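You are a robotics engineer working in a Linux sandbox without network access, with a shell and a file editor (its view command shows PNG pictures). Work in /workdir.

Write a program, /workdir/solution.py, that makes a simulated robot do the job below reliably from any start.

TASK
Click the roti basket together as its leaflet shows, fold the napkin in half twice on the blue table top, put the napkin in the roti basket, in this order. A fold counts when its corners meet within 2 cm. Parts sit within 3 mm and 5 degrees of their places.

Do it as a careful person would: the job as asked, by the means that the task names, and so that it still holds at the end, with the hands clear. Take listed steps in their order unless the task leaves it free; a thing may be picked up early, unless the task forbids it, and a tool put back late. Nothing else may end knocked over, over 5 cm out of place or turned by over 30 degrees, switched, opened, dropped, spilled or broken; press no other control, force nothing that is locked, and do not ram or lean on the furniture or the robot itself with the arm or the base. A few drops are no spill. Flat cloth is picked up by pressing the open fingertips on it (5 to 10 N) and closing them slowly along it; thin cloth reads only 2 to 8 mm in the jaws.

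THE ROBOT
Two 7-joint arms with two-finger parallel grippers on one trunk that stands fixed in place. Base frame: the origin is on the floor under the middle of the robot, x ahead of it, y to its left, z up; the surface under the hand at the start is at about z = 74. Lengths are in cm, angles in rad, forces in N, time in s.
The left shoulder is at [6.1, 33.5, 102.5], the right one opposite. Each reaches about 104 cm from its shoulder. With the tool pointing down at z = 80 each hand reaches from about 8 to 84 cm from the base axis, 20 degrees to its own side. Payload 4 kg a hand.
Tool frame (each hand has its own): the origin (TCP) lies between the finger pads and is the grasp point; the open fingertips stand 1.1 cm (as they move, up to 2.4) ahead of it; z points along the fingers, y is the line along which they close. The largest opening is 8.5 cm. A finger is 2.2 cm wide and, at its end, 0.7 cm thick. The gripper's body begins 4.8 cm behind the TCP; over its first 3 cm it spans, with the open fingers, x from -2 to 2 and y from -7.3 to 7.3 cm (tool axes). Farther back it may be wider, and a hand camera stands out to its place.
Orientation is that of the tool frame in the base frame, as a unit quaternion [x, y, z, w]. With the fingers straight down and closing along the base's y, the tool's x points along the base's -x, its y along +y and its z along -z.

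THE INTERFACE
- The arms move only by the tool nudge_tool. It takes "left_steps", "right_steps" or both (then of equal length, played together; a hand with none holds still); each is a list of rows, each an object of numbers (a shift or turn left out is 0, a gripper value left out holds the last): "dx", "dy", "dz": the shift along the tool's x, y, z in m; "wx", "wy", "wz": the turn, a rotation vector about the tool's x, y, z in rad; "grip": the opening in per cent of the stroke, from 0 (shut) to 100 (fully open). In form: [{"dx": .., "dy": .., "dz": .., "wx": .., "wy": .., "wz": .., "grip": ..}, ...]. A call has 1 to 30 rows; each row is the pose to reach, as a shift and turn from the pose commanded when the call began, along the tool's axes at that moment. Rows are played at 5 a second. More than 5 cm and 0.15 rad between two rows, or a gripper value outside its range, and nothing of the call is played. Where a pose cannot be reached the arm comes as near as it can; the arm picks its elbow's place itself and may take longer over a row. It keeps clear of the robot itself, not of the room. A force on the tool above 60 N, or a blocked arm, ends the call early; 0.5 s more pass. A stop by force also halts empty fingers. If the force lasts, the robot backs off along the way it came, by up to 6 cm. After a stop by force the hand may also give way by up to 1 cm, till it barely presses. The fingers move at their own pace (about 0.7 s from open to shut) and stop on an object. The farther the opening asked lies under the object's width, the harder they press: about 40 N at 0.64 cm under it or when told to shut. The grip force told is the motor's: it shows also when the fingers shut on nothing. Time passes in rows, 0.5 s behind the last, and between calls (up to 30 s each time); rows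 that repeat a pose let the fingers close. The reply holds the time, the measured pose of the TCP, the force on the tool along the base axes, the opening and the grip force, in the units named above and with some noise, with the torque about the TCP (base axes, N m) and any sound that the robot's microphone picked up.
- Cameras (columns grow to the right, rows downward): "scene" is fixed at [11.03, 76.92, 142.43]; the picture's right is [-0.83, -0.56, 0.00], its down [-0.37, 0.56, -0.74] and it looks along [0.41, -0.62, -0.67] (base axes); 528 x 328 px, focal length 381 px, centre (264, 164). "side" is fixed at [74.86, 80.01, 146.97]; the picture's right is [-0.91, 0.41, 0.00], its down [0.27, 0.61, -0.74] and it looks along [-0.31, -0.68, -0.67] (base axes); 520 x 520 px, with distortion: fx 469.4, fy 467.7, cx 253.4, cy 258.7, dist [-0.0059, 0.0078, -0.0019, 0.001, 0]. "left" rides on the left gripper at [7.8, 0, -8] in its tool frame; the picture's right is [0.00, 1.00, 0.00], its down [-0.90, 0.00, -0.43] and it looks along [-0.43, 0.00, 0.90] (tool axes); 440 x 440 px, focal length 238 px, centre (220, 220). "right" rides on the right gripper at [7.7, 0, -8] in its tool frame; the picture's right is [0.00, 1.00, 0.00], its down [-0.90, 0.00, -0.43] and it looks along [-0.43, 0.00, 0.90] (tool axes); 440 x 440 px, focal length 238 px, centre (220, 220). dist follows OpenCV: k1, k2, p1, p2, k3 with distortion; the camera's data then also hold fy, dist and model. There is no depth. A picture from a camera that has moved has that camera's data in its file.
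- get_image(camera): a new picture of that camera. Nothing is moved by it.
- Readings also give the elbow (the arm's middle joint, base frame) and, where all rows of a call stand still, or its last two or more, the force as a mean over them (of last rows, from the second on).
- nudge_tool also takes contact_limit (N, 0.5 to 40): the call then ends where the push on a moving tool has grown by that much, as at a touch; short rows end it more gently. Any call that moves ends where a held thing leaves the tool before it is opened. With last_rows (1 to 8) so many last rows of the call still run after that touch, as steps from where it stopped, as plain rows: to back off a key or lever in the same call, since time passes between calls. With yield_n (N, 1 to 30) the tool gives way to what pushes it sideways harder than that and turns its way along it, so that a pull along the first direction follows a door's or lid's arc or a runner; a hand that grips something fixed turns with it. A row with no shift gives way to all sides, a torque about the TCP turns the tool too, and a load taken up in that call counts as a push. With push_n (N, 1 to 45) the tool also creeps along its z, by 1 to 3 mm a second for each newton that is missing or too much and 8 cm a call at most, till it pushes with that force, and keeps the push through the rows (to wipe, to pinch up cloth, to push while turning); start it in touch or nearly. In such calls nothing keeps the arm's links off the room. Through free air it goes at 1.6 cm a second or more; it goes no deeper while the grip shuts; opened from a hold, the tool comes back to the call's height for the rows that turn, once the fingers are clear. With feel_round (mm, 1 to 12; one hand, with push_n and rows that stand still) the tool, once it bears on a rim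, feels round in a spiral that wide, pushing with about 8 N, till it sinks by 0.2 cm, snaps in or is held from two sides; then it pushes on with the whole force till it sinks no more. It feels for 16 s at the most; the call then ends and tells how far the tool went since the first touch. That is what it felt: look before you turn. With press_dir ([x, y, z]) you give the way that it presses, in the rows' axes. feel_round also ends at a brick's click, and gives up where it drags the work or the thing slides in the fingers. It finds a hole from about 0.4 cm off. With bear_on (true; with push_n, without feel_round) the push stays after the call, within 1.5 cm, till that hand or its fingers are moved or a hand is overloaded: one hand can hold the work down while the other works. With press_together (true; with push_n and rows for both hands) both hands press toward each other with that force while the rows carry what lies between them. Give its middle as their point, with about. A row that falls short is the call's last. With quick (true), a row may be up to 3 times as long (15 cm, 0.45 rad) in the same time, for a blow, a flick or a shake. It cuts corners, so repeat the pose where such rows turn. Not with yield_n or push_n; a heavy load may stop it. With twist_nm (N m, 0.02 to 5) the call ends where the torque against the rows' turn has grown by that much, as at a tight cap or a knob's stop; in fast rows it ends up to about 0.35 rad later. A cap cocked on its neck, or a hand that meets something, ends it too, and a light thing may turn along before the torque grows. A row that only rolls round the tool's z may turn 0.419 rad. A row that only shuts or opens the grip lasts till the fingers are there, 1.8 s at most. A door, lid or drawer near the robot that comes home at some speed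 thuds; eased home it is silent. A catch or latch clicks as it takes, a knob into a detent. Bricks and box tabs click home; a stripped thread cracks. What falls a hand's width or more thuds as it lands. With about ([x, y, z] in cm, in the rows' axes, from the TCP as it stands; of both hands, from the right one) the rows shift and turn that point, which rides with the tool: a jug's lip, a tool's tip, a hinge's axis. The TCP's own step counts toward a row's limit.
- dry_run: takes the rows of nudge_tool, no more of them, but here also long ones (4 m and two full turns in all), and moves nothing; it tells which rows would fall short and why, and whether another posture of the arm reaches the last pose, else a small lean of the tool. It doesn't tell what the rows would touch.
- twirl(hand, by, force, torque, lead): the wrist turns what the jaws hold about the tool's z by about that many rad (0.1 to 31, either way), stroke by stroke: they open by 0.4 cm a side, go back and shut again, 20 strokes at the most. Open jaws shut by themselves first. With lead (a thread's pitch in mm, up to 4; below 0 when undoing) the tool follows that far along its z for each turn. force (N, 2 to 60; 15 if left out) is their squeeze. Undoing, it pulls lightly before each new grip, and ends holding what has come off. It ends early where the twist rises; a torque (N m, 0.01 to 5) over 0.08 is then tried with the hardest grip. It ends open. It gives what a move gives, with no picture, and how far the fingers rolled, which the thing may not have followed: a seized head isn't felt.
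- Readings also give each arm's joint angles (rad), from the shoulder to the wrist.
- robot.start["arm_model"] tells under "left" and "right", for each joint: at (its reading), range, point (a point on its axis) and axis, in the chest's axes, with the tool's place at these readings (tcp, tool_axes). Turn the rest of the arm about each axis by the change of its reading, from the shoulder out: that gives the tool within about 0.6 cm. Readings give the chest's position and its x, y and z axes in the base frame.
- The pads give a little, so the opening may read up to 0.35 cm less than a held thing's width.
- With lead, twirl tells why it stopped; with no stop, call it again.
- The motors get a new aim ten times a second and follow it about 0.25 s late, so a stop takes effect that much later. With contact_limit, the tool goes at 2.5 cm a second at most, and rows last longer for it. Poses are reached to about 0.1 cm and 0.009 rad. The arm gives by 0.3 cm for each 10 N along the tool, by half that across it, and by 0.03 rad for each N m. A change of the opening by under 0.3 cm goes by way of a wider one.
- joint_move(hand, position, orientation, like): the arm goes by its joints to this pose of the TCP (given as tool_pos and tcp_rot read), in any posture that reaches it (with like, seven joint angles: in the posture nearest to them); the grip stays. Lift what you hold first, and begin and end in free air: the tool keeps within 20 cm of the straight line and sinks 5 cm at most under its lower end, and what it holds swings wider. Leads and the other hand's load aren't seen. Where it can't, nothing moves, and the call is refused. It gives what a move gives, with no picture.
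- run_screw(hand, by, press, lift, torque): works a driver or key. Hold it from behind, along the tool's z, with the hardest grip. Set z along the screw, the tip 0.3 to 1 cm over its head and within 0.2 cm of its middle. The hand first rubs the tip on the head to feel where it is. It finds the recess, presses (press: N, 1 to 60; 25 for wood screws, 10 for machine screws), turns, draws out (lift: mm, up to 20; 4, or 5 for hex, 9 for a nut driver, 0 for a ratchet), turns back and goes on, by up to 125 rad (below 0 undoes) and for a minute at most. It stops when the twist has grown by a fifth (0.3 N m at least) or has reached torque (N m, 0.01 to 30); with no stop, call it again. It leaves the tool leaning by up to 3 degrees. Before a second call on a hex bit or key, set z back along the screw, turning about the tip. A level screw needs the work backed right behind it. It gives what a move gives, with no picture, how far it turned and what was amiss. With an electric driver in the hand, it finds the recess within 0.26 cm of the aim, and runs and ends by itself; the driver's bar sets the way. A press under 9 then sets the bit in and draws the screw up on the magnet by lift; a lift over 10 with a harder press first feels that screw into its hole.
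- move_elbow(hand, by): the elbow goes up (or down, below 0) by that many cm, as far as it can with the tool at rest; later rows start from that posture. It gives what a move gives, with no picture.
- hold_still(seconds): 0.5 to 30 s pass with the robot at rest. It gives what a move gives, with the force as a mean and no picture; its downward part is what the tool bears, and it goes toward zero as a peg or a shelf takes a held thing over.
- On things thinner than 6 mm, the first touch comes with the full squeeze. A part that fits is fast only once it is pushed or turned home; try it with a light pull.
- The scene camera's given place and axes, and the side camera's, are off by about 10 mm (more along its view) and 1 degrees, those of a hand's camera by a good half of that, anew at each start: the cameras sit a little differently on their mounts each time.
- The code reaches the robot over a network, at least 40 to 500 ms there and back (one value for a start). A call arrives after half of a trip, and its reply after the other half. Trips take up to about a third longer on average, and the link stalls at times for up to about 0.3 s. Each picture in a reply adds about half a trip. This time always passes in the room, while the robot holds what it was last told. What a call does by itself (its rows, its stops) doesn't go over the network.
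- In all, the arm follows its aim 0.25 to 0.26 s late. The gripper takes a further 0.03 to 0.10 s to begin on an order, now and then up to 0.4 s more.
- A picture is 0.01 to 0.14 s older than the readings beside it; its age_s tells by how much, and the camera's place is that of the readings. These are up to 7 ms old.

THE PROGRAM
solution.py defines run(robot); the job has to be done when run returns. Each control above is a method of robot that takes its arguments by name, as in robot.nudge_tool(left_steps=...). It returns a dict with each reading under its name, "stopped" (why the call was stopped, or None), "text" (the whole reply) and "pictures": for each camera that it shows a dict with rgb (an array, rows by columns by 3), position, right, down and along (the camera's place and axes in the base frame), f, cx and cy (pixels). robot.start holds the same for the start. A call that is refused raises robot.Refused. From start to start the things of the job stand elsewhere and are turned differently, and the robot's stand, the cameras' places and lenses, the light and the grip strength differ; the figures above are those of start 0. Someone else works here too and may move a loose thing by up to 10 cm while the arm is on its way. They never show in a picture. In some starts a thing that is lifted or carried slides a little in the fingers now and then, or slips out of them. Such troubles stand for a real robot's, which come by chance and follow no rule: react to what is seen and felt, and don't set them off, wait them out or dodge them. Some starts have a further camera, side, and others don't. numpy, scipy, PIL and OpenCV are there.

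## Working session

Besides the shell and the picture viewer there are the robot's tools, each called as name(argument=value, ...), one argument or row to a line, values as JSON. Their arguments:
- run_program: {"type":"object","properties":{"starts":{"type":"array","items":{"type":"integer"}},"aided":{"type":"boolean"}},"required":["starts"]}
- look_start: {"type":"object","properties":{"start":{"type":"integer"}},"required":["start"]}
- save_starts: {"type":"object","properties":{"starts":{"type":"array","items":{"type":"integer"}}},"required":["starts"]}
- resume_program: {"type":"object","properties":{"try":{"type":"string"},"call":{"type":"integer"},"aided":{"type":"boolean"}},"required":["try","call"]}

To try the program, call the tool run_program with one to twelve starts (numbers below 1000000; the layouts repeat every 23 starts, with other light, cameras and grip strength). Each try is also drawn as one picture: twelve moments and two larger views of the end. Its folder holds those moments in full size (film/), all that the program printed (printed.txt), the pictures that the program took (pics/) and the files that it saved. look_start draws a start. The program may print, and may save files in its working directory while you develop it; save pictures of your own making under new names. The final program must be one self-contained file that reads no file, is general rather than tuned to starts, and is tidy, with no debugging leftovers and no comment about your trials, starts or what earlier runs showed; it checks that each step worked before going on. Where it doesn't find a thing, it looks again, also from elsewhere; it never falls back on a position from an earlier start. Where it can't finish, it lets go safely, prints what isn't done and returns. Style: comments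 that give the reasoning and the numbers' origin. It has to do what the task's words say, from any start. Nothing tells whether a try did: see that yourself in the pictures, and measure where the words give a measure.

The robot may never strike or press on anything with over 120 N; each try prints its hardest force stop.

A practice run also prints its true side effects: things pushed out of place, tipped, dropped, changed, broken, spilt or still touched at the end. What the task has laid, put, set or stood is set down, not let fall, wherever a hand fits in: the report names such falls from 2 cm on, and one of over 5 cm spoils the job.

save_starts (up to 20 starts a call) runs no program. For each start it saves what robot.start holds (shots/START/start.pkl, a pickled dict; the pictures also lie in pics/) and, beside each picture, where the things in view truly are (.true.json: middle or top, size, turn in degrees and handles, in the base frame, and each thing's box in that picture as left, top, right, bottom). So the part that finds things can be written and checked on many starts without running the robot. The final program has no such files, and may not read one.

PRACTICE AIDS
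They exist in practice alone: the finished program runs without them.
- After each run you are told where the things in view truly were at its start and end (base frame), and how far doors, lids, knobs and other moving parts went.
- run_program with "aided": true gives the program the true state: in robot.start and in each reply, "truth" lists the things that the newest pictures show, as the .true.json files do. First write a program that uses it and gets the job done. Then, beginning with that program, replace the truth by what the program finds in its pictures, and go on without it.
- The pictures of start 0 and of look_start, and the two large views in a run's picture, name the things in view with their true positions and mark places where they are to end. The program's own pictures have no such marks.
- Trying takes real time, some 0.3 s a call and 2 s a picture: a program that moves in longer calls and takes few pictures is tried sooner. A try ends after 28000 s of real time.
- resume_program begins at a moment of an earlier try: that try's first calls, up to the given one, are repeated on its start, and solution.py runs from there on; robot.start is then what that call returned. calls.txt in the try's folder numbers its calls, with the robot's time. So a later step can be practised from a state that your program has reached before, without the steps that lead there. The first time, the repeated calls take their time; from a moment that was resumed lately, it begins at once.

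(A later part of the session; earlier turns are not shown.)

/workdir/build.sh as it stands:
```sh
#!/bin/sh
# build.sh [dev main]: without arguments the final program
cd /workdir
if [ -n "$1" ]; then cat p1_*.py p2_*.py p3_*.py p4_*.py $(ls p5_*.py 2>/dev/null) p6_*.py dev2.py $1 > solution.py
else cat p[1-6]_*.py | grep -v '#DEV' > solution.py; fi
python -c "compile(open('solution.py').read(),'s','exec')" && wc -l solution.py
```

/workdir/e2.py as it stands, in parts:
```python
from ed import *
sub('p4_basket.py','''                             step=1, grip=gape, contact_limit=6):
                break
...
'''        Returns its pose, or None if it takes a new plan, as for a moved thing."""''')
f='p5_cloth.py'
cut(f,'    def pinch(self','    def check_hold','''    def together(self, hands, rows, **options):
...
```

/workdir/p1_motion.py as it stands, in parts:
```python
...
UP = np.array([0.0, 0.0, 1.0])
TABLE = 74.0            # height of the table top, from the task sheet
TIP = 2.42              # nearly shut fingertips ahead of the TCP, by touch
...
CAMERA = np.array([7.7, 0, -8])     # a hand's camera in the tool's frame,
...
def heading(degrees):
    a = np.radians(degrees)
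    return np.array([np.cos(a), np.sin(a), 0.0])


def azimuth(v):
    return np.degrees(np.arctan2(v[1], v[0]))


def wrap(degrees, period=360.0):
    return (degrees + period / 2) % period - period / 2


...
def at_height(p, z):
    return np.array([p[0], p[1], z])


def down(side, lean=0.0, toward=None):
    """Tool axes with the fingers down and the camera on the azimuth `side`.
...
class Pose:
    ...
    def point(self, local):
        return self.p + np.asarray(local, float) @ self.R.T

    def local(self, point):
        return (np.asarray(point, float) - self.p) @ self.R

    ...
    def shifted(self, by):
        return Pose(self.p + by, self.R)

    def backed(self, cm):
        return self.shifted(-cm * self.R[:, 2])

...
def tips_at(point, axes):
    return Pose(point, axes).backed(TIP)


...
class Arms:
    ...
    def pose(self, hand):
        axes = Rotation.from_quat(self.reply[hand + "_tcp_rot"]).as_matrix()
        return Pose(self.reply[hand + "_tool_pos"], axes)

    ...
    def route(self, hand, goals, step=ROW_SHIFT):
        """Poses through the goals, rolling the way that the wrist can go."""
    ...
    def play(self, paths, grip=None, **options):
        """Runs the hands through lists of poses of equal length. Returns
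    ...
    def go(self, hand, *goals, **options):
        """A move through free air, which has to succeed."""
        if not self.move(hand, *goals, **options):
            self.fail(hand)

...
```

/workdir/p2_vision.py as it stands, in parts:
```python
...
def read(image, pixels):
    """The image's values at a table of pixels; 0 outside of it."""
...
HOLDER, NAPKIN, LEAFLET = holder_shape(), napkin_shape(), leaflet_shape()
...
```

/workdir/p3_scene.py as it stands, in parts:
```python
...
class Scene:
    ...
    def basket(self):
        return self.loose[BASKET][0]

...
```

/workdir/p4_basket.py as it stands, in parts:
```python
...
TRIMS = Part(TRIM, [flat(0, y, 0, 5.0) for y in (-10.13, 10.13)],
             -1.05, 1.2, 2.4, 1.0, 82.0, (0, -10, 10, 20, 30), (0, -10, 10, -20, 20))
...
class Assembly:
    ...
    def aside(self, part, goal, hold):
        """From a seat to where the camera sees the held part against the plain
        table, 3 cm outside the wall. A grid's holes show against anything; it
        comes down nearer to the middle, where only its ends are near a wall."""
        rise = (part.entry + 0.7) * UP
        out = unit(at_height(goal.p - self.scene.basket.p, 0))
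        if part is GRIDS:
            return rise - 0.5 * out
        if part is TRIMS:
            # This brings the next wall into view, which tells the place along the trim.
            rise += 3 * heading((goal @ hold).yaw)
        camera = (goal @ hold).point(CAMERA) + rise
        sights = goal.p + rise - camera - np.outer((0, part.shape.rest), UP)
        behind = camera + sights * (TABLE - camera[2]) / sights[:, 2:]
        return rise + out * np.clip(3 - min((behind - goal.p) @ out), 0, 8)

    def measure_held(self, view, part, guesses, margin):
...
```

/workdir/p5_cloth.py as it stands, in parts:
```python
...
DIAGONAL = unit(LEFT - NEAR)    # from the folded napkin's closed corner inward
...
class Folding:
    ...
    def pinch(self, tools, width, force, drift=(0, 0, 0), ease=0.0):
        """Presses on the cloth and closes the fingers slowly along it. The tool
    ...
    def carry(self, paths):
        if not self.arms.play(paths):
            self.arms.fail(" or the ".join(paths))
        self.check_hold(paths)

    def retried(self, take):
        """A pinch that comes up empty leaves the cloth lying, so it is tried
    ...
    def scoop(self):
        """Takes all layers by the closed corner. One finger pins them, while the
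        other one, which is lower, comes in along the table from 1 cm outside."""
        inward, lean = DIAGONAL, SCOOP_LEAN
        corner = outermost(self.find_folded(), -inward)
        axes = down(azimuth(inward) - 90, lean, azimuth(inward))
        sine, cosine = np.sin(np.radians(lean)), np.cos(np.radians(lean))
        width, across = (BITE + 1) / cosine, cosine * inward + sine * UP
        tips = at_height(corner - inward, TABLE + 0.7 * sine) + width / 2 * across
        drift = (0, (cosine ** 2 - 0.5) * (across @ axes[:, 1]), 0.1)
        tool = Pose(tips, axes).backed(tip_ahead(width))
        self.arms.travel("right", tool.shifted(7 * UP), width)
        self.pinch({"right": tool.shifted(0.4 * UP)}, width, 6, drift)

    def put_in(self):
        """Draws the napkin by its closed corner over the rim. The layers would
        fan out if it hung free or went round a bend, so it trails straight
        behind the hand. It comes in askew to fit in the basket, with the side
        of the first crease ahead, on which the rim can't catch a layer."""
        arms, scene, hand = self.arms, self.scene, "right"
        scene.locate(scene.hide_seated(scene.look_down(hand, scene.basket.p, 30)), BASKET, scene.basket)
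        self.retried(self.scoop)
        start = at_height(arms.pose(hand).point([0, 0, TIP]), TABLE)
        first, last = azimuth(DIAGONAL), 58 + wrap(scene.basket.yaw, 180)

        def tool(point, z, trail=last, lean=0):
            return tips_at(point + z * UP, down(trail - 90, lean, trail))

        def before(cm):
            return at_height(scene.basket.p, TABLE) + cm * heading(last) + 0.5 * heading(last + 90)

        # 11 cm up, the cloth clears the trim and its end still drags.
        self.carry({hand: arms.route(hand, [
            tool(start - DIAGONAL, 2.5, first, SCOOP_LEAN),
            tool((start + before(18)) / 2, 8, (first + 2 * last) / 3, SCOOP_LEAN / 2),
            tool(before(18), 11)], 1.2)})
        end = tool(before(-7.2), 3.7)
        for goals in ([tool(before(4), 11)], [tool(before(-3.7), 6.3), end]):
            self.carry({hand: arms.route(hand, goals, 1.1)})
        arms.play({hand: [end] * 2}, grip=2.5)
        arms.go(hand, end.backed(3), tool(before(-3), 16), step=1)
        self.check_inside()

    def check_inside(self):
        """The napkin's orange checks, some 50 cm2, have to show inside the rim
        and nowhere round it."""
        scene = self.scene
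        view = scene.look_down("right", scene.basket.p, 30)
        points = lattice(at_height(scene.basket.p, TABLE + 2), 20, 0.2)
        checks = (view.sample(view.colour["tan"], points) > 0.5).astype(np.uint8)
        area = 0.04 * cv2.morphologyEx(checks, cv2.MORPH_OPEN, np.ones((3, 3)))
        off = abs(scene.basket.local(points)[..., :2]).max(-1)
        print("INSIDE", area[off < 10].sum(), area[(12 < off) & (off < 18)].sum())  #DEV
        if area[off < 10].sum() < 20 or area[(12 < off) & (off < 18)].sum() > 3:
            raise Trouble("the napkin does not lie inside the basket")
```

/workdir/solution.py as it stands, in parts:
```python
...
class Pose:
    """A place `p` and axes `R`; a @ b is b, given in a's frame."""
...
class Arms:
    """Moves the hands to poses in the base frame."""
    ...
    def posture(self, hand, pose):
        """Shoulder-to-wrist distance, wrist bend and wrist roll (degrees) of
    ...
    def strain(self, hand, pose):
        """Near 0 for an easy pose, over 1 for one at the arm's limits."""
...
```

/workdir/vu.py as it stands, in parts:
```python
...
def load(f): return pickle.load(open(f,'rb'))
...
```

```bash
cd /workdir && cat ed.py && mkdir -p bak4 && cp p?_*.py bak4/ && cat > e3.py <<'E'
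def sub(f,a,b):
    s=open(f).read(); assert s.count(a)==1,(f,a,s.count(a)); open(f,'w').write(s.replace(a,b))
sub('p4_basket.py','''        if part is TRIMS:
            # This brings the next wall into view, which tells the place along the trim.
            rise += 3 * heading((goal @ hold).yaw)
        camera = (goal @ hold).point(CAMERA) + rise
        sights = goal.p + rise - camera - np.outer((0, part.shape.rest), UP)
        behind = camera + sights * (TABLE - camera[2]) / sights[:, 2:]
        return rise + out * np.clip(3 - min((behind - goal.p) @ out), 0, 8)
''','''        camera, along = (goal @ hold).point(CAMERA) + rise, heading((goal @ hold).yaw)
        spots = goal.p + np.array([0 * UP, -part.shape.rest * UP, part.shape.half[0] * along])
        sights = spots + rise - camera
        *behind, end = camera + sights * (TABLE - camera[2]) / sights[:, 2:]
        out *= np.clip(3 - min((behind - goal.p) @ out), 0, 8)
        if part is TRIMS:
            # A shift along the trim brings the next wall into view, which tells
            # the place along it. But its own end doesn't show against the napkin.
            napkin = self.scene.loose[NAPKIN][0]
            plain = [cm for cm in (3, 2, 1, 0)
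                     if abs(napkin.local(end + out + cm * along)).max() > NAPKIN.half[0] + 1.5]
            rise += max(plain, default=-1) * along
        return rise + out
''')
sub('p5_cloth.py','''        self.pinch({"right": tool.shifted(0.4 * UP)}, width, 6, drift)
''','''        self.pinch({"right": tool.shifted(0.4 * UP)}, width, 6, drift)
        start = at_height(self.arms.pose("right").point([0, 0, TIP]), TABLE)
        lifted = tips_at(start - inward + 2.5 * UP, axes)
        self.carry({"right": self.arms.route("right", [lifted], 1.2)})
        return start
''')
s=open('p5_cloth.py').read(); i=s.index('        self.retried(self.scoop)\n'); j=s.index('    def check_inside')
s=s[:i]+'''        start = self.retried(self.scoop)
        trail = 58 + wrap(scene.basket.yaw, 180)
        # How far before the basket's middle, how high, and the fingers' lean.
        # 11 cm up, the cloth clears the trim and its end still drags. Fingers
        # that point ahead bend it less, so that the layers creep less.
        profile = np.array([(-7.2, 3.7, -15), (-3.7, 6.3, -30), (0, 8.6, -50), (4, 11, -50)])

        def tool(point, z, lean, trail=trail):
            return tips_at(at_height(point, TABLE + z), down(trail - 90, lean, trail))

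        def before(cm):
            return scene.basket.p + cm * heading(trail) + 0.5 * heading(trail + 90)

        def on_way(cm):
            return tool(before(cm), *(np.interp(cm, profile[:, 0], each) for each in profile.T[1:]))

        halfway = tool((start + before(18)) / 2, 8, -20, (azimuth(DIAGONAL) + 2 * trail) / 3)
        self.carry({hand: arms.route(hand, [halfway, on_way(18)], 1.2)})
        # It goes over the rim in short moves, after each of which it comes to rest.
        for cm in (14, 10, 8, 6, 4, 2, 0, -2, -3.7, -7.2):
            self.carry({hand: arms.route(hand, [on_way(cm)] * 2, 0.7)})
        arms.play({hand: [on_way(cm)] * 2}, grip=2.5)
        arms.go(hand, on_way(cm).backed(3), tool(before(-3), 16, 0), step=1)
        self.check_inside()

'''+s[j:]
open('p5_cloth.py','w').write(s)
E
python e3.py && cat p3_scene.py && cat mock.py | head -60
```

```text
def sub(f,a,b,n=1):
    s=open(f).read(); assert s.count(a)>=1,(f,a); assert n!=1 or s.count(a)==1,(f,a,s.count(a)); open(f,'w').write(s.replace(a,b))
def cut(f,a,b,new):
    s=open(f).read(); i=s.index(a); j=s.index(b,i) if b else len(s); open(f,'w').write(s[:i]+new+s[j:])


# --------------------------------------------------------------------- scene

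# How far a thing that stands on the table may be off its presumed pose.
STANDING = np.array([1, 1, 0.05, 0.12, 0.12, 5])
CROSS = [(0, 0), (-1, 0), (1, 0), (0, -1), (0, 1)]

# Places to look from: hand, x from the table's near edge, y from the robot's
# middle, height, and the tool's heading and lean. A lean of 25 degrees points
# the camera straight down.
LOOKOUTS = [("right", 9, -28, 112, 0, 32), ("left", 9, 22, 112, 0, 32),
            ("right", -2, -36, 108, 0, 24), ("left", -2, 36, 108, 0, 24),
            ("right", 24, -38, 102, -10, 35), ("left", 18, 40, 102, 10, 32),
            ("right", 18, -12, 104, 10, 32), ("right", 10, -46, 102, -20, 28)]


def aligned(pose, like):
    """Basket and parts look the same after half a turn."""
    return pose @ flat(0, 0, 180, 0) if pose.R[:, 0] @ like.R[:, 0] < 0 else pose


def distance(a, b):
    return np.linalg.norm((a.p - b.p)[:2])


def overlap(shape, pose, other_shape, other_pose, margin=0.0):
    """The area that two things share on the table, the first one widened."""
    def outline(shape, pose, margin):
        corners = shape.box[[0, 2, 6, 4]]
        return pose.point(corners + margin * np.sign(corners))[:, :2].astype(np.float32)

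    return cv2.intersectConvexConvex(outline(shape, pose, margin),
                                     outline(other_shape, other_pose, 0))[0]


def gripper(opening):
    """Points on the fingers, and on the camera and the box opposite it."""
    backs, gap = np.arange(0, 11.0), opening / 2
    widths = np.interp(backs, (0, 3.7, 4.9, 8.6), (gap + 0.7, gap + 1.2, gap + 3.2, 6.6))
    sides = [spread((-1.2, 1.2), (-y, y), TIP - back) for back, y in zip(backs, widths)]
    housing = [spread((-5.9, 0, 5, 10.1), (-4.5, 0, 4.5), -back) for back in (7.5, 13)]
    return np.vstack(sides + housing)


class Scene:
    """Where the things are, as last seen."""

    def __init__(self, arms):
        self.arms = arms
        self.mount = dict.fromkeys(HANDS, small_pose(np.zeros(6)))
        self.near_edge = self.right_end = None
        self.loose = {shape: [] for shape in
                      (BASKET, GRID, TRIM, HANDLE, LYING, HOLDER, NAPKIN, LEAFLET)}
        self.seated = []    # (shape, pose in the basket's frame)

    @property
    def basket(self):
        return self.loose[BASKET][0]

    def look(self, hand):
        arms = self.arms
        time.sleep(0.3)     # a picture is up to 0.14 s old, and the arm still settles
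        picture = arms.robot.get_image(camera=hand)["pictures"][hand]
        return View(picture, self.mount[hand], arms.pose(hand), arms.opening(hand))

    def park(self, hand):
        """Clear of the other hand's work and of the room's wall, which is just
        past the table's right end. The wrist stays well ahead: with the upper
        arm upright, the shoulder can flip over."""
        rest = Pose([42, 54, 105], down(30))
        if hand == "right":
            rest = Pose([28, max(self.right_end + 17, -52), 107], down(0, -25))
        if np.linalg.norm(self.arms.pose(hand).p - rest.p) > 2:
            self.arms.travel(hand, rest, grip=STROKE)

    def clear_way_for(self, hand):
        self.park(HANDS[1 - HANDS.index(hand)])

    def look_down(self, hand, point, height):
        """A view from straight above the point, which shows well over the fingers;
        or from farther ahead or back, if the arm needs that."""
        x, y = point[0], max(point[1], self.right_end + 14)
        options = []
        for ahead in (0, 5, -5, 10, -10, 15):
            axes = down(0, 8 - np.degrees(np.arctan2(ahead, height)))
            options.append(Pose([x + ahead, y, TABLE + height] - axes @ CAMERA, axes))
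        goal = min(options, key=lambda pose: max(0.8, self.arms.strain(hand, pose)))
        self.clear_way_for(hand)
        self.arms.travel(hand, goal, STROKE)
        return self.look(hand)

    def sightings(self, view, shape, middle, half, share=1.0):
        """Poses of loose things of this shape in the view, with their scores.
        `share` of such a thing has to show."""
        found, least = [], share * shape.sure[0]
        for score, pose in search(view, shape, middle, half, count=3) if shape.marks else ():
            support = 0.0
            if score >= least and shape.bodies:
                pose, support = fit(view, shape, pose, STANDING)
            if score >= least and support >= shape.sure[1] and self.on_table(view, shape, pose):
                found.append((score + support, pose))
        return found

    def on_table(self, view, shape, pose):
        """What is in the basket or printed on the leaflet is no loose thing."""
        x, y, _ = pose.p
        front = 30 if shape is LEAFLET else 0   # the leaflet stands behind the work
        if not (front < x - self.near_edge < 68 and 0 < y - self.right_end < 125):
            return False
        sight = pose.p + np.outer(np.linspace(0, 1, 40), view.camera.p - pose.p)
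        skip = [s for s in self.loose if s is shape or s not in (BASKET, LEAFLET)]
        return self.clearance(sight, skip) > 0

    def survey(self, wanted):
        """Looks from one place after another till it has found as many things
        of each shape as `wanted` says."""
        found = {shape: [] for shape in wanted}
        for number, (hand, x, y, z, side, lean) in enumerate(LOOKOUTS):
            self.clear_way_for(hand)
            # Nearer than 44 cm the upper arm would lean back and could swing
            # into the wall; the hand then stays ahead and looks back.
            ahead = max(0, 44 - self.near_edge - x)
            place = [self.near_edge + x + ahead, max(y, self.right_end + 16), z]
            self.arms.travel(hand, Pose(place, down(side, lean - 1.2 * ahead)), STROKE)
            view = self.look(hand)
            middle = view.cast(view.centre - (0, 50), TABLE)
            for shape, count in wanted.items():
                found[shape] += self.sightings(view, shape, middle, 38)
                poses = []
                for _, pose in sorted(found[shape], key=lambda f: -f[0]):
                    if all(overlap(shape, pose, shape, other, 0.5) < 3 for other in poses):
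                        poses.append(pose)
                found[shape] = [f for f in found[shape] if f[1] in poses]
                like = (self.loose[shape] + poses)[:1]
                if poses:
                    self.loose[shape] = [aligned(pose, *like) for pose in poses[:count]]
            # A leaflet that the first looks miss is far from the work.
            missing = [shape.name for shape, count in wanted.items()
                       if len(found[shape]) < count and (shape is not LEAFLET or number < 1)]
            if not missing:
                return
        raise Trouble("not found: " + ", ".join(missing))

    def fallen_in(self, views, shape, middle, half, share=1.0):
        """Poses, the likeliest first, of a part that lies on the table, in the
        basket or on its rim, and that is none of those known."""
        known = [pose.p for other, pose in self.things() if other.name == shape.name]
        elsewhere = [other for other in self.loose if other is not LEAFLET]

        def is_new(pose):
            pixel = views[0].project(pose.p)
            gaps = [np.linalg.norm(views[0].cast(pixel, p[2]) - p) for p in known]
            return min([*gaps, self.clearance(pose.p[None], elsewhere)]) > 1.3

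        def unknown(found):
            return sorted((f for f in found if is_new(f[1])), key=lambda f: -f[0])

        level = unknown([found for floor in (0, 1.8, 3.6) for found in
                         search(views[0], shape, middle, half, 3, TABLE + floor)])
        poses = []
        for score, pose in unknown([settle(views, shape, pose) for _, pose in level[:6]]):
            if score > share * shape.sure[0] and all(distance(pose, p) > 4 for p in poses):
                poses.append(pose)
        return poses

    def find_fallen(self, shape, places):
        """Looks for a part over these places and then over the rest of the table.
        One view tells where it may be; three from near by tell how it lies."""
        rest = spread(self.near_edge + np.array([12, 32]), np.arange(self.right_end + 18, 60, 24))
        visited = []
        for place in [*places, *sorted(rest, key=lambda p: np.linalg.norm(p - places[0]))]:
            if any(np.linalg.norm((place - other)[:2]) < 8 for other in visited):
                continue
            visited.append(place)
            hand = "left" if place[1] > 0 else "right"
            view = self.look_down(hand, place, 27)
            for guess in self.fallen_in([view], shape, place, 18, 0.7)[:2]:
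                views = [self.look_down(hand, guess.p + 7 * heading(way), 24)
                         for way in (70, 180, 290)]
                for pose in self.fallen_in(views, shape, guess.p, 5):
                    return pose
        return None

    def first_look(self):
        """Finds the table and the napkin, calibrates both hand cameras on the
        napkin, and then finds all other things."""
        for hand, y in zip(HANDS, (28, -28)):
            self.arms.unwind(hand, Pose([40, y, 112], down(0, 25)))
        self.near_edge, self.right_end = table_bounds([self.look(hand) for hand in HANDS])
        self.survey({NAPKIN: 1})
        for hand in HANDS:
            self.calibrate(hand)
        self.survey({LEAFLET: 1, BASKET: 1, NAPKIN: 1, HOLDER: 1, GRID: 2, TRIM: 2})
        self.loose[HANDLE] = self.slots()

    def slots(self):
        """Where the handles stand in their holder."""
        return [self.loose[HOLDER][0] @ flat(0, y, 0, HANDLE.rest - HOLDER.rest)
                for y in (-3.5, 3.5)]

    def forget(self, pose):
        for poses in self.loose.values():
            poses[:] = [other for other in poses if other is not pose]

    def calibrate(self, hand):
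        arms, own = self.arms, 1 if hand == "left" else -1
        self.clear_way_for(hand)
        for shift in (0, -4):
            middle, views = self.loose[NAPKIN][0].p, []
            for side, lean, away in ((0, 15, 36), (-90, 25, 24), (-40, 0, 22),
                                     (20, -10, 22), (90, 0, 24)):
                axes = down(own * side, lean)
                back = axes @ (CAMERA + away * SIGHT)
                options = [Pose(middle - back + (shift - 3, own * y, 0), axes)
                           for y in range(4, 17, 3)]
                goal = min(options, key=lambda pose: max(arms.strain(hand, pose), 0.8))
                (arms.go if views else arms.travel)(hand, goal, grip=STROKE)
                views.append(self.look(hand))
            mount = fit_mount(views, middle)
            if mount:
                self.mount[hand] = mount
                return
            self.survey({NAPKIN: 1})
        raise Trouble(f"the {hand} hand's camera could not be calibrated")

    def confirm(self, view, shape, expected):
        """Checks a thing that has just been measured; what is left to correct is
        the error of one short move of the arm."""
        pose, support = fit(view, shape, expected, [0.05, 0.05, 0.02, 0.05, 0.05, 0.25], reaches=(4, 2))
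        if support < 0.6 * shape.sure[1]:
            raise Mishap(f"a {shape.name} is not where it was")
        return pose

    def refine(self, view, shape, expected, *sighted):
        """Measures a loose thing where it is expected, and notes its pose. From
        near by, a few mm put its edges out of a fit's reach; so there are five."""
        starts = [flat(*pose.p[:2], pose.yaw, TABLE + shape.rest) @ flat(x, y, 0, 0)
                  for pose in (*sighted, expected) for x, y in 0.45 * np.array(CROSS)]
        pose, support = max((fit(view, shape, start, STANDING) for start in starts),
                            key=lambda f: f[1])
        # A grid that is one row of holes off fits half, and so does a trim
        # that is shifted along itself.
        if support < (0.55 if shape in (GRID, TRIM) else shape.sure[1]):
            raise Mishap(f"a {shape.name} is not where it was")
        self.loose[shape] = [pose] + [p for p in self.loose[shape] if p is not expected]
        return pose

    def locate(self, view, shape, expected):
        """The same for a thing that somebody may have moved by up to 10 cm."""
        others = [pose for pose in self.loose[shape] if pose is not expected]
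        found = self.sightings(view, shape, expected.p, 11, 0.6 if shape is BASKET else 1)
        found = [(score, pose) for score, pose in found
                 if all(distance(pose, other) > 3 for other in others)]
        found.sort(key=lambda f: -f[0])
        return self.refine(view, shape, expected, *(aligned(p, expected) for _, p in found[:1]))

    def hide_seated(self, view):
        """Seated trims and handles cover edges of the basket."""
        for shape, seat in self.seated:
            if shape is not GRID:
                view.hide(shape.bodies, self.basket @ seat)
        return view

    def things(self):
        for shape, poses in self.loose.items():
            yield from ((shape, pose) for pose in poses)
        yield from ((shape, self.basket @ seat) for shape, seat in self.seated)

    def clearance(self, points, skip=()):
        """The least gap from the points to the room's wall and to the things,
        but for the shapes and poses in `skip`. The basket counts as solid."""
        gap = points[:, 1].min() - self.right_end
        for shape, pose in self.things():
            if shape is NAPKIN or shape in skip or pose in skip:
                continue
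            x, y, z = pose.local(points).T
            across = 0.81 * y + 0.59 * z if shape is LEAFLET else abs(y) - shape.half[1]
            gap = min(gap, np.max([abs(x) - shape.half[0], across, z - shape.top], 0).min())
        return gap

    def room(self, tool, points, skip):
        """The clearance of points on a tool, which may be inside the basket."""
        if abs(self.basket.local(tool.point([0, 0, TIP]))[:2]).max() > 9.6:
            return self.clearance(tool.point(points), skip)
        x, y, z = self.basket.local(tool.point(points)).T
        inside = np.maximum(9.8 - np.maximum(abs(x), abs(y)), z - BASKET.top).min()
        return min(inside, self.clearance(tool.point(points), (*skip, BASKET, GRID)))
"""Plays solution.py against a fake robot that only moves, and reports the worst strain."""
import pickle,sys,os,numpy as np
from scipy.spatial.transform import Rotation as Rot
src=open('solution.py').read(); G={}; exec(src,G)
class R:
    def __init__(s,n):
        s.start=pickle.load(open(f'shots/{n}/start.pkl','rb')); s.r=dict(s.start); s.r.update(stopped=None,text=''); s.a=G['Arms'](s); s.n=0; s.worst={}
    def chk(s,h,P):
        st=s.a.strain(h,P)
        if st>s.worst.get((s.n,h),(0.75,))[0]: s.worst[s.n,h]=(round(st,2),P.p,np.array(s.a.posture(h,P)))
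    def put(s,h,P): s.r[h+'_tool_pos']=P.p.tolist(); s.r[h+'_tcp_rot']=Rot.from_matrix(P.R).as_quat().tolist(); q=list(s.r[h+'_joint angles']); q[6]=np.radians(s.a.posture(h,P)[2])*s.a.roll_sign[h]; s.r[h+'_joint angles']=q
    def nudge_tool(s,**k):
        s.n+=1; s.a.reply=s.r
        for h in('left','right'):
            if h+'_steps' in k:
                P0=s.a.pose(h); assert len(k[h+'_steps'])<=30,'rows'; Q=P0
                for row in k[h+'_steps']:
                    P=P0@G['Pose']([100*row.get(x,0) for x in('dx','dy','dz')],Rot.from_rotvec([row.get(x,0) for x in('wx','wy','wz')]).as_matrix()); s.chk(h,P)
                    assert np.linalg.norm(P.p-Q.p)<5 and Rot.from_matrix(Q.R.T@P.R).magnitude()<0.15,'step'; Q=P
                s.put(h,P)
        return dict(s.r)
    def joint_move(s,hand,position,orientation,like):
        s.n+=1; P=G['Pose'](position,Rot.from_quat(orientation).as_matrix()); s.chk(hand,P); s.put(hand,P); return dict(s.r)
r=R(int(sys.argv[1])); st=eval(sys.argv[3])
def nap(a,name=None,cam=None):
    c=np.array(st.get(name,st[None]),float); a.truth=[dict(name='napkin',centre=0,corners=st.get('K'))]; return c
G['nap']=nap; G['say']=lambda *a:None; G['shot']=lambda *a:None
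G['main'](r,int(sys.argv[2]))
for k,v in r.worst.items(): print(k,*v)
```

```bash
cd /workdir && cat > t71.py <<'E'
exec(open('vu.py').read())
st=load('shots/0/start.pkl')
class R: start=st
a=Arms(R())
seen={}
for f in sorted(glob.glob('runs/05[2-5]_start*/')):
    s=int(f.split('start')[1].strip('/')); ps=sorted(glob.glob(f+'*look_down*.pkl'))
    if not ps: continue
    d=load(ps[-1]); 
    if len(d['seated'])<6: continue
    seen[s%23]=Pose(*d['loose']['basket'][0])
profile = np.array([(-7.2, 3.7, -15), (-3.7, 6.3, -30), (0, 8.6, -50), (4, 11, -50)])
for L,B in sorted(seen.items()):
    trail=58+wrap(B.yaw,180); out=[]
    for cm in (18,10,4,0,-3.7,-7.2):
        z,lean=(np.interp(cm,profile[:,0],e) for e in profile.T[1:])
        P=tips_at(at_height(B.p+cm*heading(trail)+0.5*heading(trail+90),TABLE+z),down(trail-90,lean,trail)); out.append(a.strain('right',P))
        if cm==18: post=np.array(a.posture('right',P))
    print(L,B.p[:2].round(1),np.array(out),post)
E
python t71.py; sh build.sh; grep -n "DEV\|print(" solution.py; awk 'length>100' solution.py | wc -l
```

```text
0 [ 56.1 -34.8] [0. 0. 0. 0. 0. 0.] [60.8  88.63 49.33]
1 [ 57.9 -45.5] [0. 0. 0. 0. 0. 0.] [55.33 77.56 49.42]
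2 [ 53.6 -29.6] [0. 0. 0. 0. 0. 0.] [62.82 93.86 50.56]
3 [ 58.1 -32. ] [0. 0. 0. 0. 0. 0.] [64.1  93.41 46.1 ]
4 [ 54.7 -39.8] [0. 0. 0. 0. 0. 0.] [56.2  81.71 52.13]
5 [ 50.5 -26.4] [0. 0. 0. 0. 0. 0.] [62.86 95.62 53.02]
6 [ 57.8 -32. ] [0. 0. 0. 0. 0. 0.] [63.68 92.79 46.57]
7 [ 56.3 -37.7] [0. 0. 0. 0. 0. 0.] [59.04 85.34 49.75]
8 [ 56.6 -38.1] [0. 0. 0. 0. 0. 0.] [58.78 84.67 49.6 ]
9 [ 61.3 -39.5] [0. 0. 0. 0. 0. 0.] [61.68 86.29 44.31]
10 [ 53.7 -35.3] [0. 0. 0. 0. 0. 0.] [58.74 86.66 52.14]
11 [ 56.8 -42.9] [0. 0. 0. 0. 0. 0.] [56.26 80.09 50.13]
12 [ 54.7 -39.7] [0. 0. 0. 0. 0. 0.] [56.72 82.52 51.89]
13 [ 62.7 -44.7] [0. 0. 0. 0. 0. 0.] [59.72 81.18 43.58]
14 [ 56.  -34.6] [0. 0. 0. 0. 0. 0.] [60.84 88.74 49.39]
15 [ 53.2 -32.7] [0. 0. 0. 0. 0. 0.] [59.55 88.34 52.26]
16 [ 55.3 -35.4] [0. 0. 0. 0. 0. 0.] [59.76 87.29 50.35]
17 [ 60.5 -38.8] [0. 0. 0. 0. 0. 0.] [61.28 86.18 45.18]
18 [ 54.1 -39.5] [0. 0. 0. 0. 0. 0.] [56.43 82.43 52.45]
21 [ 54.6 -40.2] [0. 0. 0. 0. 0. 0.] [55.74 81.   52.33]
22 [ 55.2 -34.7] [0. 0. 0. 0. 0. 0.] [60.14 88.07 50.37]
2043 solution.py
1629:                print(f"{mishap}; looking again")
1684:                print(f"{mishap}; looking again")
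1797:                print(f"{mishap}; looking again")
2024:            print(trouble)
2042:        print(f"Stopped, as {trouble}. Not done: {', '.join(name for name, _ in steps)}.")
13
```

```bash
cd /workdir && cp solution.py bak4/final_056.py
```

```text
(no output)
```

run_program(
  starts=[638,639,640,641,642,643,644,645,646,647,648,649],
)

```text
start 638: the program ran to its end; ended at 806 s after 431 calls; force stops 0; side effects: none; picture: runs/056_start638/film.png
truly, at the start (base frame, cm): roti basket middle [62.8, -40.4, 76.2], turned -89.0 degrees; steam grid middle [52.7, 16.9, 74.8], turned 87.0 degrees; steam grid middle [52.9, 37.1, 74.8], turned 21.0 degrees; basket handle middle [73.0, 28.8, 77.2], turned -90.0 degrees; rim trim middle [47.6, -39.9, 74.6], turned -76.0 degrees; basket handle middle [73.0, 21.8, 77.2], turned -90.0 degrees; rim trim middle [85.8, -35.4, 74.6], turned 163.0 degrees; napkin middle [62.6, -7.8, 74.0], its own corners [[46.3, 7.2, 74.1], [47.6, -23.0, 74.1], [78.0, -22.3, 74.2], [76.6, 8.0, 74.1]], 100% lying open; blue table top top [75.0, -11.7, 74.0], turned -90.0 degrees; roti basket top [62.8, -40.4, 75.2], turned -89.0 degrees
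truly, at the end (base frame, cm): roti basket middle [60.9, -39.9, 76.2], turned -140.0 degrees; steam grid middle [57.0, -43.2, 75.2], turned 40.0 degrees; steam grid middle [64.6, -36.5, 75.2], turned -140.0 degrees; basket handle middle [69.2, -32.9, 80.0], turned -140.0 degrees; rim trim middle [54.3, -32.2, 78.3], turned -140.0 degrees; basket handle middle [52.5, -46.9, 80.0], turned -140.0 degrees; rim trim middle [67.4, -47.7, 78.3], turned 40.0 degrees; napkin middle [60.7, -40.6, 76.2], its own corners [[58.0, -30.4, 75.3], [58.8, -32.0, 75.9], [58.0, -31.8, 75.6], [58.0, -31.1, 75.5]], 24% lying open; blue table top top [75.0, -11.7, 74.0], turned -90.0 degrees; roti basket top [60.9, -39.9, 75.2], turned -140.0 degrees
the fingers were stopped short of a handle; looking again

start 639: the program ran to its end; ended at 491 s after 228 calls; force stops 0; side effects: none; picture: runs/056_start639/film.png
truly, at the start (base frame, cm): roti basket middle [49.6, -45.3, 76.2], turned -8.0 degrees; steam grid middle [56.3, 13.6, 74.8], turned 91.0 degrees; steam grid middle [38.7, 33.2, 74.8], turned -67.0 degrees; basket handle middle [58.0, 28.7, 77.2], turned -90.0 degrees; rim trim middle [31.9, -39.0, 74.6], turned 79.0 degrees; basket handle middle [58.0, 21.8, 77.2], turned -90.0 degrees; rim trim middle [69.2, -44.2, 74.6], turned -96.0 degrees; napkin middle [47.6, -7.8, 74.0], its own corners [[31.3, 7.2, 74.1], [32.6, -23.1, 74.1], [63.0, -22.3, 74.2], [61.6, 7.9, 74.1]], 100% lying open; blue table top top [60.0, -11.7, 74.0], turned -90.0 degrees; roti basket top [49.6, -45.3, 75.2], turned -8.0 degrees
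truly, at the end (base frame, cm): roti basket middle [54.1, -39.3, 76.2], turned 41.0 degrees; steam grid middle [57.9, -36.0, 75.2], turned 41.0 degrees; steam grid middle [50.1, -42.6, 75.2], turned -139.0 degrees; basket handle middle [62.3, -32.1, 80.0], turned -140.0 degrees; rim trim middle [60.7, -46.9, 78.3], turned 41.0 degrees; basket handle middle [45.8, -46.4, 80.0], turned -139.0 degrees; rim trim middle [47.4, -31.6, 78.3], turned 41.0 degrees; napkin middle [54.6, -40.8, 75.9], its own corners [[53.2, -30.4, 75.3], [52.9, -30.7, 75.9], [52.6, -30.9, 75.5], [52.7, -31.1, 75.4]], 27% lying open; blue table top top [60.0, -11.7, 74.0], turned -90.0 degrees; roti basket top [54.1, -39.3, 75.2], turned 41.0 degrees

start 640: the program ran to its end; ended at 599 s after 258 calls; force stops 0; side effects: none; picture: runs/056_start640/film.png
truly, at the start (base frame, cm): roti basket middle [57.4, -40.6, 76.2], turned -91.0 degrees; steam grid middle [47.0, 16.4, 74.8], turned -97.0 degrees; steam grid middle [53.0, 35.0, 74.8], turned 16.0 degrees; basket handle middle [68.0, 28.7, 77.2], turned -90.0 degrees; rim trim middle [42.7, -36.6, 74.6], turned -90.0 degrees; basket handle middle [68.0, 21.8, 77.2], turned -90.0 degrees; rim trim middle [58.7, -25.5, 74.6], turned -7.0 degrees; napkin middle [57.6, -7.8, 74.0], its own corners [[41.3, 7.2, 74.1], [42.6, -23.1, 74.1], [73.0, -22.3, 74.2], [71.6, 7.9, 74.1]], 100% lying open; blue table top top [70.0, -11.7, 74.0], turned -90.0 degrees; roti basket top [57.4, -40.6, 75.2], turned -91.0 degrees
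truly, at the end (base frame, cm): roti basket middle [56.7, -38.7, 76.2], turned -140.0 degrees; steam grid middle [52.8, -41.8, 75.2], turned -140.0 degrees; steam grid middle [60.6, -35.4, 75.2], turned 40.0 degrees; basket handle middle [65.0, -31.7, 80.0], turned -140.0 degrees; rim trim middle [63.2, -46.5, 78.3], turned -140.0 degrees; basket handle middle [48.3, -45.6, 80.0], turned 40.0 degrees; rim trim middle [50.2, -30.9, 78.3], turned -140.0 degrees; napkin middle [57.5, -39.7, 76.1], its own corners [[57.5, -29.1, 75.3], [57.0, -30.2, 76.0], [56.9, -30.2, 75.8], [57.1, -29.7, 75.6]], 26% lying open; blue table top top [70.0, -11.7, 74.0], turned -90.0 degrees; roti basket top [56.7, -38.7, 75.2], turned -140.0 degrees

start 641: the program ran to its end; ended at 538 s after 270 calls; force stops 0; side effects: none; picture: runs/056_start641/film.png
truly, at the start (base frame, cm): roti basket middle [46.3, -36.4, 76.2], turned -83.0 degrees; steam grid middle [38.9, 26.3, 74.8], turned -77.0 degrees; steam grid middle [37.8, 41.6, 74.8], turned -80.0 degrees; basket handle middle [58.0, 38.8, 77.2], turned -90.0 degrees; rim trim middle [34.5, -16.3, 74.6], turned 13.0 degrees; basket handle middle [58.0, 31.8, 77.2], turned -90.0 degrees; rim trim middle [71.0, -29.8, 74.6], turned 99.0 degrees; napkin middle [47.6, 2.2, 74.0], its own corners [[31.2, 17.2, 74.1], [32.6, -13.0, 74.1], [63.0, -12.3, 74.2], [61.6, 18.0, 74.1]], 100% lying open; blue table top top [60.0, -1.7, 74.0], turned -90.0 degrees; roti basket top [46.3, -36.4, 75.2], turned -83.0 degrees; roti basket leaflet middle [81.3, 2.7, 87.3], turned -86.0 degrees
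truly, at the end (base frame, cm): roti basket middle [51.6, -28.9, 76.2], turned -140.0 degrees; steam grid middle [55.6, -25.5, 75.2], turned -140.0 degrees; steam grid middle [47.8, -32.1, 75.2], turned -140.0 degrees; basket handle middle [60.0, -21.9, 80.0], turned -141.0 degrees; rim trim middle [58.1, -36.7, 78.3], turned 40.0 degrees; basket handle middle [43.2, -35.9, 80.0], turned -140.0 degrees; rim trim middle [45.1, -21.1, 78.3], turned 40.0 degrees; napkin middle [51.7, -30.8, 76.0], its own corners [[51.4, -20.2, 75.6], [49.8, -20.9, 75.8], [50.3, -21.2, 75.5], [50.8, -20.9, 75.6]], 26% lying open; blue table top top [60.0, -1.7, 74.0], turned -90.0 degrees; roti basket top [51.6, -28.9, 75.2], turned -140.0 degrees
it slipped out of the fingers; looking again

start 642: the program ran to its end; ended at 593 s after 261 calls; force stops 0; side effects: none; picture: runs/056_start642/film.png
truly, at the start (base frame, cm): roti basket middle [48.2, -51.9, 76.2], turned -73.0 degrees; steam grid middle [40.3, 17.0, 74.8], turned -109.0 degrees; steam grid middle [42.8, 38.0, 74.8], turned -151.0 degrees; basket handle middle [58.0, 28.8, 77.2], turned -90.0 degrees; rim trim middle [47.2, -26.7, 74.6], turned 14.0 degrees; basket handle middle [58.0, 21.8, 77.2], turned -90.0 degrees; rim trim middle [70.2, -35.1, 74.6], turned 82.0 degrees; napkin middle [47.6, -7.8, 74.0], its own corners [[31.3, 7.2, 74.1], [32.6, -23.0, 74.1], [63.0, -22.3, 74.2], [61.6, 8.0, 74.1]], 100% lying open; blue table top top [60.0, -11.7, 74.0], turned -90.0 degrees; roti basket top [48.2, -51.9, 75.2], turned -73.0 degrees; roti basket leaflet middle [77.5, -2.1, 87.3], turned -84.0 degrees
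truly, at the end (base frame, cm): roti basket middle [55.0, -39.9, 76.2], turned -140.0 degrees; steam grid middle [51.1, -43.2, 75.2], turned -140.0 degrees; steam grid middle [58.7, -36.5, 75.2], turned -140.0 degrees; basket handle middle [63.4, -32.9, 80.0], turned -141.0 degrees; rim trim middle [61.5, -47.7, 78.3], turned -141.0 degrees; basket handle middle [46.6, -46.8, 80.0], turned -141.0 degrees; rim trim middle [48.5, -32.1, 78.3], turned 40.0 degrees; napkin middle [54.6, -41.4, 76.1], its own corners [[51.8, -31.5, 75.3], [51.7, -31.8, 75.7], [52.0, -32.0, 75.4], [51.1, -32.2, 75.4]], 25% lying open; blue table top top [60.0, -11.7, 74.0], turned -90.0 degrees; roti basket top [55.0, -39.9, 75.2], turned -140.0 degrees
a grid is not where it was; looking again

start 643: the program ran to its end; ended at 647 s after 282 calls; force stops 0; side effects: none; picture: runs/056_start643/film.png
truly, at the start (base frame, cm): roti basket middle [57.2, -36.3, 76.2], turned -94.0 degrees; steam grid middle [51.9, 24.3, 74.8], turned 79.0 degrees; steam grid middle [48.4, 40.1, 74.8], turned 75.0 degrees; basket handle middle [68.0, 33.8, 77.2], turned -90.0 degrees; rim trim middle [40.9, -34.6, 74.6], turned -104.0 degrees; basket handle middle [68.0, 26.8, 77.2], turned -90.0 degrees; rim trim middle [83.6, -35.7, 74.6], turned 53.0 degrees; napkin middle [57.6, -2.8, 74.0], its own corners [[41.2, 12.2, 74.1], [42.6, -18.0, 74.1], [73.0, -17.3, 74.2], [71.6, 13.0, 74.1]], 100% lying open; blue table top top [70.0, -6.7, 74.0], turned -90.0 degrees; roti basket top [57.2, -36.3, 75.2], turned -94.0 degrees
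truly, at the end (base frame, cm): roti basket middle [55.0, -34.7, 76.2], turned -140.0 degrees; steam grid middle [51.2, -38.1, 75.2], turned 40.0 degrees; steam grid middle [58.8, -31.4, 75.2], turned 40.0 degrees; basket handle middle [46.7, -41.8, 80.0], turned -139.0 degrees; rim trim middle [48.5, -27.0, 78.3], turned -140.0 degrees; basket handle middle [63.3, -27.7, 80.0], turned -140.0 degrees; rim trim middle [61.5, -42.5, 78.3], turned 40.0 degrees; napkin middle [54.4, -36.5, 76.0], its own corners [[51.3, -27.0, 75.3], [51.9, -26.7, 75.6], [51.0, -26.9, 75.4], [50.9, -27.3, 75.3]], 26% lying open; blue table top top [70.0, -6.7, 74.0], turned -90.0 degrees; roti basket top [55.0, -34.7, 75.2], turned -140.0 degrees
it slipped out of the fingers; looking again

start 644: the program ran to its end; ended at 524 s after 252 calls; force stops 0; side effects: none; picture: runs/056_start644/film.png
truly, at the start (base frame, cm): roti basket middle [57.6, -37.9, 76.2], turned -93.0 degrees; steam grid middle [49.2, 22.5, 74.8], turned 91.0 degrees; steam grid middle [48.7, 42.1, 74.8], turned 159.0 degrees; basket handle middle [68.0, 33.8, 77.2], turned -90.0 degrees; rim trim middle [43.7, -29.8, 74.6], turned -89.0 degrees; basket handle middle [68.0, 26.8, 77.2], turned -90.0 degrees; rim trim middle [74.8, -32.1, 74.6], turned -77.0 degrees; napkin middle [57.6, -2.8, 74.0], its own corners [[41.2, 12.2, 74.1], [42.6, -18.0, 74.1], [73.0, -17.3, 74.2], [71.6, 13.0, 74.1]], 100% lying open; blue table top top [70.0, -6.7, 74.0], turned -90.0 degrees; roti basket top [57.6, -37.9, 75.2], turned -93.0 degrees; roti basket leaflet middle [86.2, 4.4, 87.3], turned -90.0 degrees
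truly, at the end (base frame, cm): roti basket middle [55.2, -35.2, 76.2], turned -140.0 degrees; steam grid middle [58.9, -31.9, 75.2], turned 40.0 degrees; steam grid middle [51.2, -38.5, 75.2], turned 40.0 degrees; basket handle middle [63.5, -28.3, 80.0], turned -140.0 degrees; rim trim middle [61.6, -43.0, 78.3], turned -140.0 degrees; basket handle middle [46.8, -42.2, 80.0], turned 40.0 degrees; rim trim middle [48.7, -27.4, 78.3], turned -140.0 degrees; napkin middle [54.4, -37.1, 76.1], its own corners [[50.6, -27.8, 75.3], [51.3, -27.8, 75.7], [50.5, -27.8, 75.4], [50.4, -28.3, 75.3]], 25% lying open; blue table top top [70.0, -6.7, 74.0], turned -90.0 degrees; roti basket top [55.2, -35.2, 75.2], turned -140.0 degrees

start 645: the program ran to its end; ended at 542 s after 250 calls; force stops 0; side effects: none; picture: runs/056_start645/film.png
truly, at the start (base frame, cm): roti basket middle [55.7, -45.5, 76.2], turned -86.0 degrees; steam grid middle [56.5, 8.5, 74.8], turned -94.0 degrees; steam grid middle [48.8, 29.5, 74.8], turned -136.0 degrees; basket handle middle [68.0, 23.8, 77.2], turned -90.0 degrees; rim trim middle [38.9, -45.9, 74.6], turned -111.0 degrees; basket handle middle [68.0, 16.8, 77.2], turned -90.0 degrees; rim trim middle [77.6, -49.4, 74.6], turned 145.0 degrees; napkin middle [63.9, -13.4, 74.1], its own corners [[47.5, 1.4, 74.1], [49.2, -28.7, 74.1], [78.6, -27.5, 75.8], [77.8, 2.4, 74.2]], 100% lying open; blue table top top [70.0, -16.7, 74.0], turned -90.0 degrees; roti basket top [55.7, -45.5, 75.2], turned -86.0 degrees
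truly, at the end (base frame, cm): roti basket middle [57.7, -45.1, 76.2], turned -140.0 degrees; steam grid middle [53.9, -48.4, 75.2], turned -139.0 degrees; steam grid middle [61.6, -41.8, 75.2], turned -139.0 degrees; basket handle middle [49.5, -52.2, 80.0], turned -140.0 degrees; rim trim middle [51.2, -37.4, 78.3], turned -139.0 degrees; basket handle middle [66.0, -38.1, 80.0], turned -139.0 degrees; rim trim middle [64.3, -52.9, 78.3], turned 40.0 degrees; napkin middle [57.0, -46.7, 76.0], its own corners [[53.9, -37.1, 75.3], [54.7, -36.8, 75.6], [54.2, -37.0, 75.4], [53.7, -37.8, 75.4]], 26% lying open; blue table top top [70.0, -16.7, 74.0], turned -90.0 degrees; roti basket top [57.7, -45.1, 75.2], turned -140.0 degrees

start 646: the program ran to its end; ended at 502 s after 248 calls; force stops 0; side effects: none; picture: runs/056_start646/film.png
truly, at the start (base frame, cm): roti basket middle [55.9, -33.5, 76.2], turned 85.0 degrees; steam grid middle [48.7, 18.9, 74.8], turned -91.0 degrees; steam grid middle [49.5, 39.0, 74.8], turned 68.0 degrees; basket handle middle [68.0, 33.8, 77.2], turned -90.0 degrees; rim trim middle [40.6, -25.5, 74.6], turned -97.0 degrees; basket handle middle [68.0, 26.8, 77.2], turned -90.0 degrees; rim trim middle [85.8, -35.1, 74.6], turned -177.0 degrees; napkin middle [56.3, 2.1, 74.1], its own corners [[39.9, 16.9, 74.9], [41.4, -13.2, 74.1], [71.7, -12.3, 74.2], [70.2, 17.9, 74.1]], 100% lying open; blue table top top [70.0, -6.7, 74.0], turned -90.0 degrees; roti basket top [55.9, -33.5, 75.2], turned 85.0 degrees; roti basket leaflet middle [85.8, -2.8, 87.3], turned -86.0 degrees
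truly, at the end (base frame, cm): roti basket middle [53.7, -28.8, 76.2], turned 39.0 degrees; steam grid middle [57.7, -25.5, 75.2], turned -141.0 degrees; steam grid middle [49.8, -32.1, 75.2], turned -140.0 degrees; basket handle middle [45.2, -35.7, 80.0], turned -141.0 degrees; rim trim middle [47.2, -21.0, 78.3], turned -141.0 degrees; basket handle middle [62.1, -22.0, 80.0], turned -141.0 degrees; rim trim middle [60.1, -36.7, 78.3], turned -141.0 degrees; napkin middle [53.1, -30.3, 76.1], its own corners [[51.3, -20.2, 75.3], [51.1, -20.6, 75.7], [50.7, -20.7, 75.4], [50.5, -20.8, 75.3]], 26% lying open; blue table top top [70.0, -6.7, 74.0], turned -90.0 degrees; roti basket top [53.7, -28.8, 75.2], turned 39.0 degrees

start 647: the program ran to its end; ended at 592 s after 295 calls; force stops 0; side effects: none; picture: runs/056_start647/film.png
truly, at the start (base frame, cm): roti basket middle [63.3, -31.2, 76.2], turned -106.0 degrees; steam grid middle [55.1, 31.1, 74.8], turned 95.0 degrees; steam grid middle [50.7, 53.9, 74.8], turned 153.0 degrees; basket handle middle [73.0, 43.7, 77.2], turned -90.0 degrees; rim trim middle [45.1, -14.4, 74.6], turned -97.0 degrees; basket handle middle [73.0, 36.8, 77.2], turned -90.0 degrees; rim trim middle [82.1, -18.1, 74.6], turned -76.0 degrees; napkin middle [62.6, 7.2, 74.0], its own corners [[46.3, 22.2, 74.1], [47.6, -8.1, 74.1], [78.0, -7.3, 74.2], [76.6, 22.9, 74.1]], 100% lying open; blue table top top [75.0, 3.3, 74.0], turned -90.0 degrees; roti basket top [63.3, -31.2, 75.2], turned -106.0 degrees
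truly, at the end (base frame, cm): roti basket middle [57.6, -31.7, 76.2], turned -140.0 degrees; steam grid middle [53.7, -35.0, 75.2], turned 40.0 degrees; steam grid middle [61.4, -28.3, 75.2], turned 40.0 degrees; basket handle middle [49.3, -38.7, 80.0], turned -139.0 degrees; rim trim middle [64.1, -39.4, 78.3], turned -140.0 degrees; basket handle middle [65.9, -24.6, 80.0], turned -140.0 degrees; rim trim middle [51.0, -23.9, 78.3], turned -140.0 degrees; napkin middle [57.6, -33.0, 76.0], its own corners [[56.0, -22.5, 75.3], [55.5, -23.2, 75.7], [55.3, -23.5, 75.5], [55.6, -23.3, 75.5]], 26% lying open; blue table top top [75.0, 3.3, 74.0], turned -90.0 degrees; roti basket top [57.6, -31.7, 75.2], turned -140.0 degrees

start 648: the program ran to its end; ended at 504 s after 255 calls; force stops 0; side effects: none; picture: runs/056_start648/film.png
truly, at the start (base frame, cm): roti basket middle [50.1, -39.2, 76.2], turned -90.0 degrees; steam grid middle [46.2, 17.3, 74.8], turned -70.0 degrees; steam grid middle [45.3, 33.1, 74.8], turned 93.0 degrees; basket handle middle [63.0, 28.7, 77.2], turned -90.0 degrees; rim trim middle [36.3, -37.0, 74.6], turned 87.0 degrees; basket handle middle [63.0, 21.8, 77.2], turned -90.0 degrees; rim trim middle [66.6, -32.6, 74.6], turned -75.0 degrees; napkin middle [52.6, -7.8, 74.0], its own corners [[36.3, 7.2, 74.1], [37.6, -23.1, 74.1], [68.0, -22.3, 74.2], [66.6, 7.9, 74.1]], 100% lying open; blue table top top [65.0, -11.7, 74.0], turned -90.0 degrees; roti basket top [50.1, -39.2, 75.2], turned -90.0 degrees
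truly, at the end (base frame, cm): roti basket middle [54.8, -39.7, 76.2], turned -140.0 degrees; steam grid middle [51.0, -43.1, 75.2], turned -140.0 degrees; steam grid middle [58.7, -36.4, 75.2], turned 40.0 degrees; basket handle middle [63.2, -32.7, 80.0], turned -140.0 degrees; rim trim middle [61.4, -47.5, 78.3], turned 40.0 degrees; basket handle middle [46.5, -46.7, 80.0], turned -140.0 degrees; rim trim middle [48.3, -31.9, 78.3], turned -140.0 degrees; napkin middle [54.4, -40.9, 76.0], its own corners [[51.2, -30.9, 75.3], [51.4, -31.4, 75.7], [50.9, -31.7, 75.5], [50.9, -31.6, 75.4]], 26% lying open; blue table top top [65.0, -11.7, 74.0], turned -90.0 degrees; roti basket top [54.8, -39.7, 75.2], turned -140.0 degrees
a trim is not where it was; looking again

start 649: the program ran to its end; ended at 521 s after 257 calls; force stops 0; side effects: none; picture: runs/056_start649/film.png
truly, at the start (base frame, cm): roti basket middle [50.5, -26.1, 76.2], turned -97.0 degrees; steam grid middle [44.1, 32.6, 74.8], turned -93.0 degrees; steam grid middle [46.0, 51.4, 74.8], turned 115.0 degrees; basket handle middle [63.0, 43.8, 77.2], turned -90.0 degrees; rim trim middle [33.7, -25.5, 74.6], turned -94.0 degrees; basket handle middle [63.0, 36.8, 77.2], turned -90.0 degrees; rim trim middle [73.1, -18.4, 74.6], turned 63.0 degrees; napkin middle [52.6, 7.2, 74.0], its own corners [[36.2, 22.2, 74.1], [37.6, -8.0, 74.1], [68.0, -7.3, 74.2], [66.6, 23.0, 74.1]], 100% lying open; blue table top top [65.0, 3.3, 74.0], turned -90.0 degrees; roti basket top [50.5, -26.1, 75.2], turned -97.0 degrees
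truly, at the end (base frame, cm): roti basket middle [50.9, -25.8, 76.2], turned -140.0 degrees; steam grid middle [54.5, -22.5, 75.2], turned 41.0 degrees; steam grid middle [47.0, -29.3, 75.2], turned 41.0 degrees; basket handle middle [59.2, -18.8, 80.0], turned -140.0 degrees; rim trim middle [57.5, -33.6, 78.3], turned -140.0 degrees; basket handle middle [42.6, -32.9, 80.0], turned -139.0 degrees; rim trim middle [44.3, -18.1, 78.3], turned 41.0 degrees; napkin middle [50.5, -27.8, 76.1], its own corners [[48.1, -18.1, 75.3], [49.4, -17.8, 75.7], [47.9, -18.2, 75.4], [47.7, -18.6, 75.3]], 26% lying open; blue table top top [65.0, 3.3, 74.0], turned -90.0 degrees; roti basket top [50.9, -25.8, 75.2], turned -140.0 degrees
```

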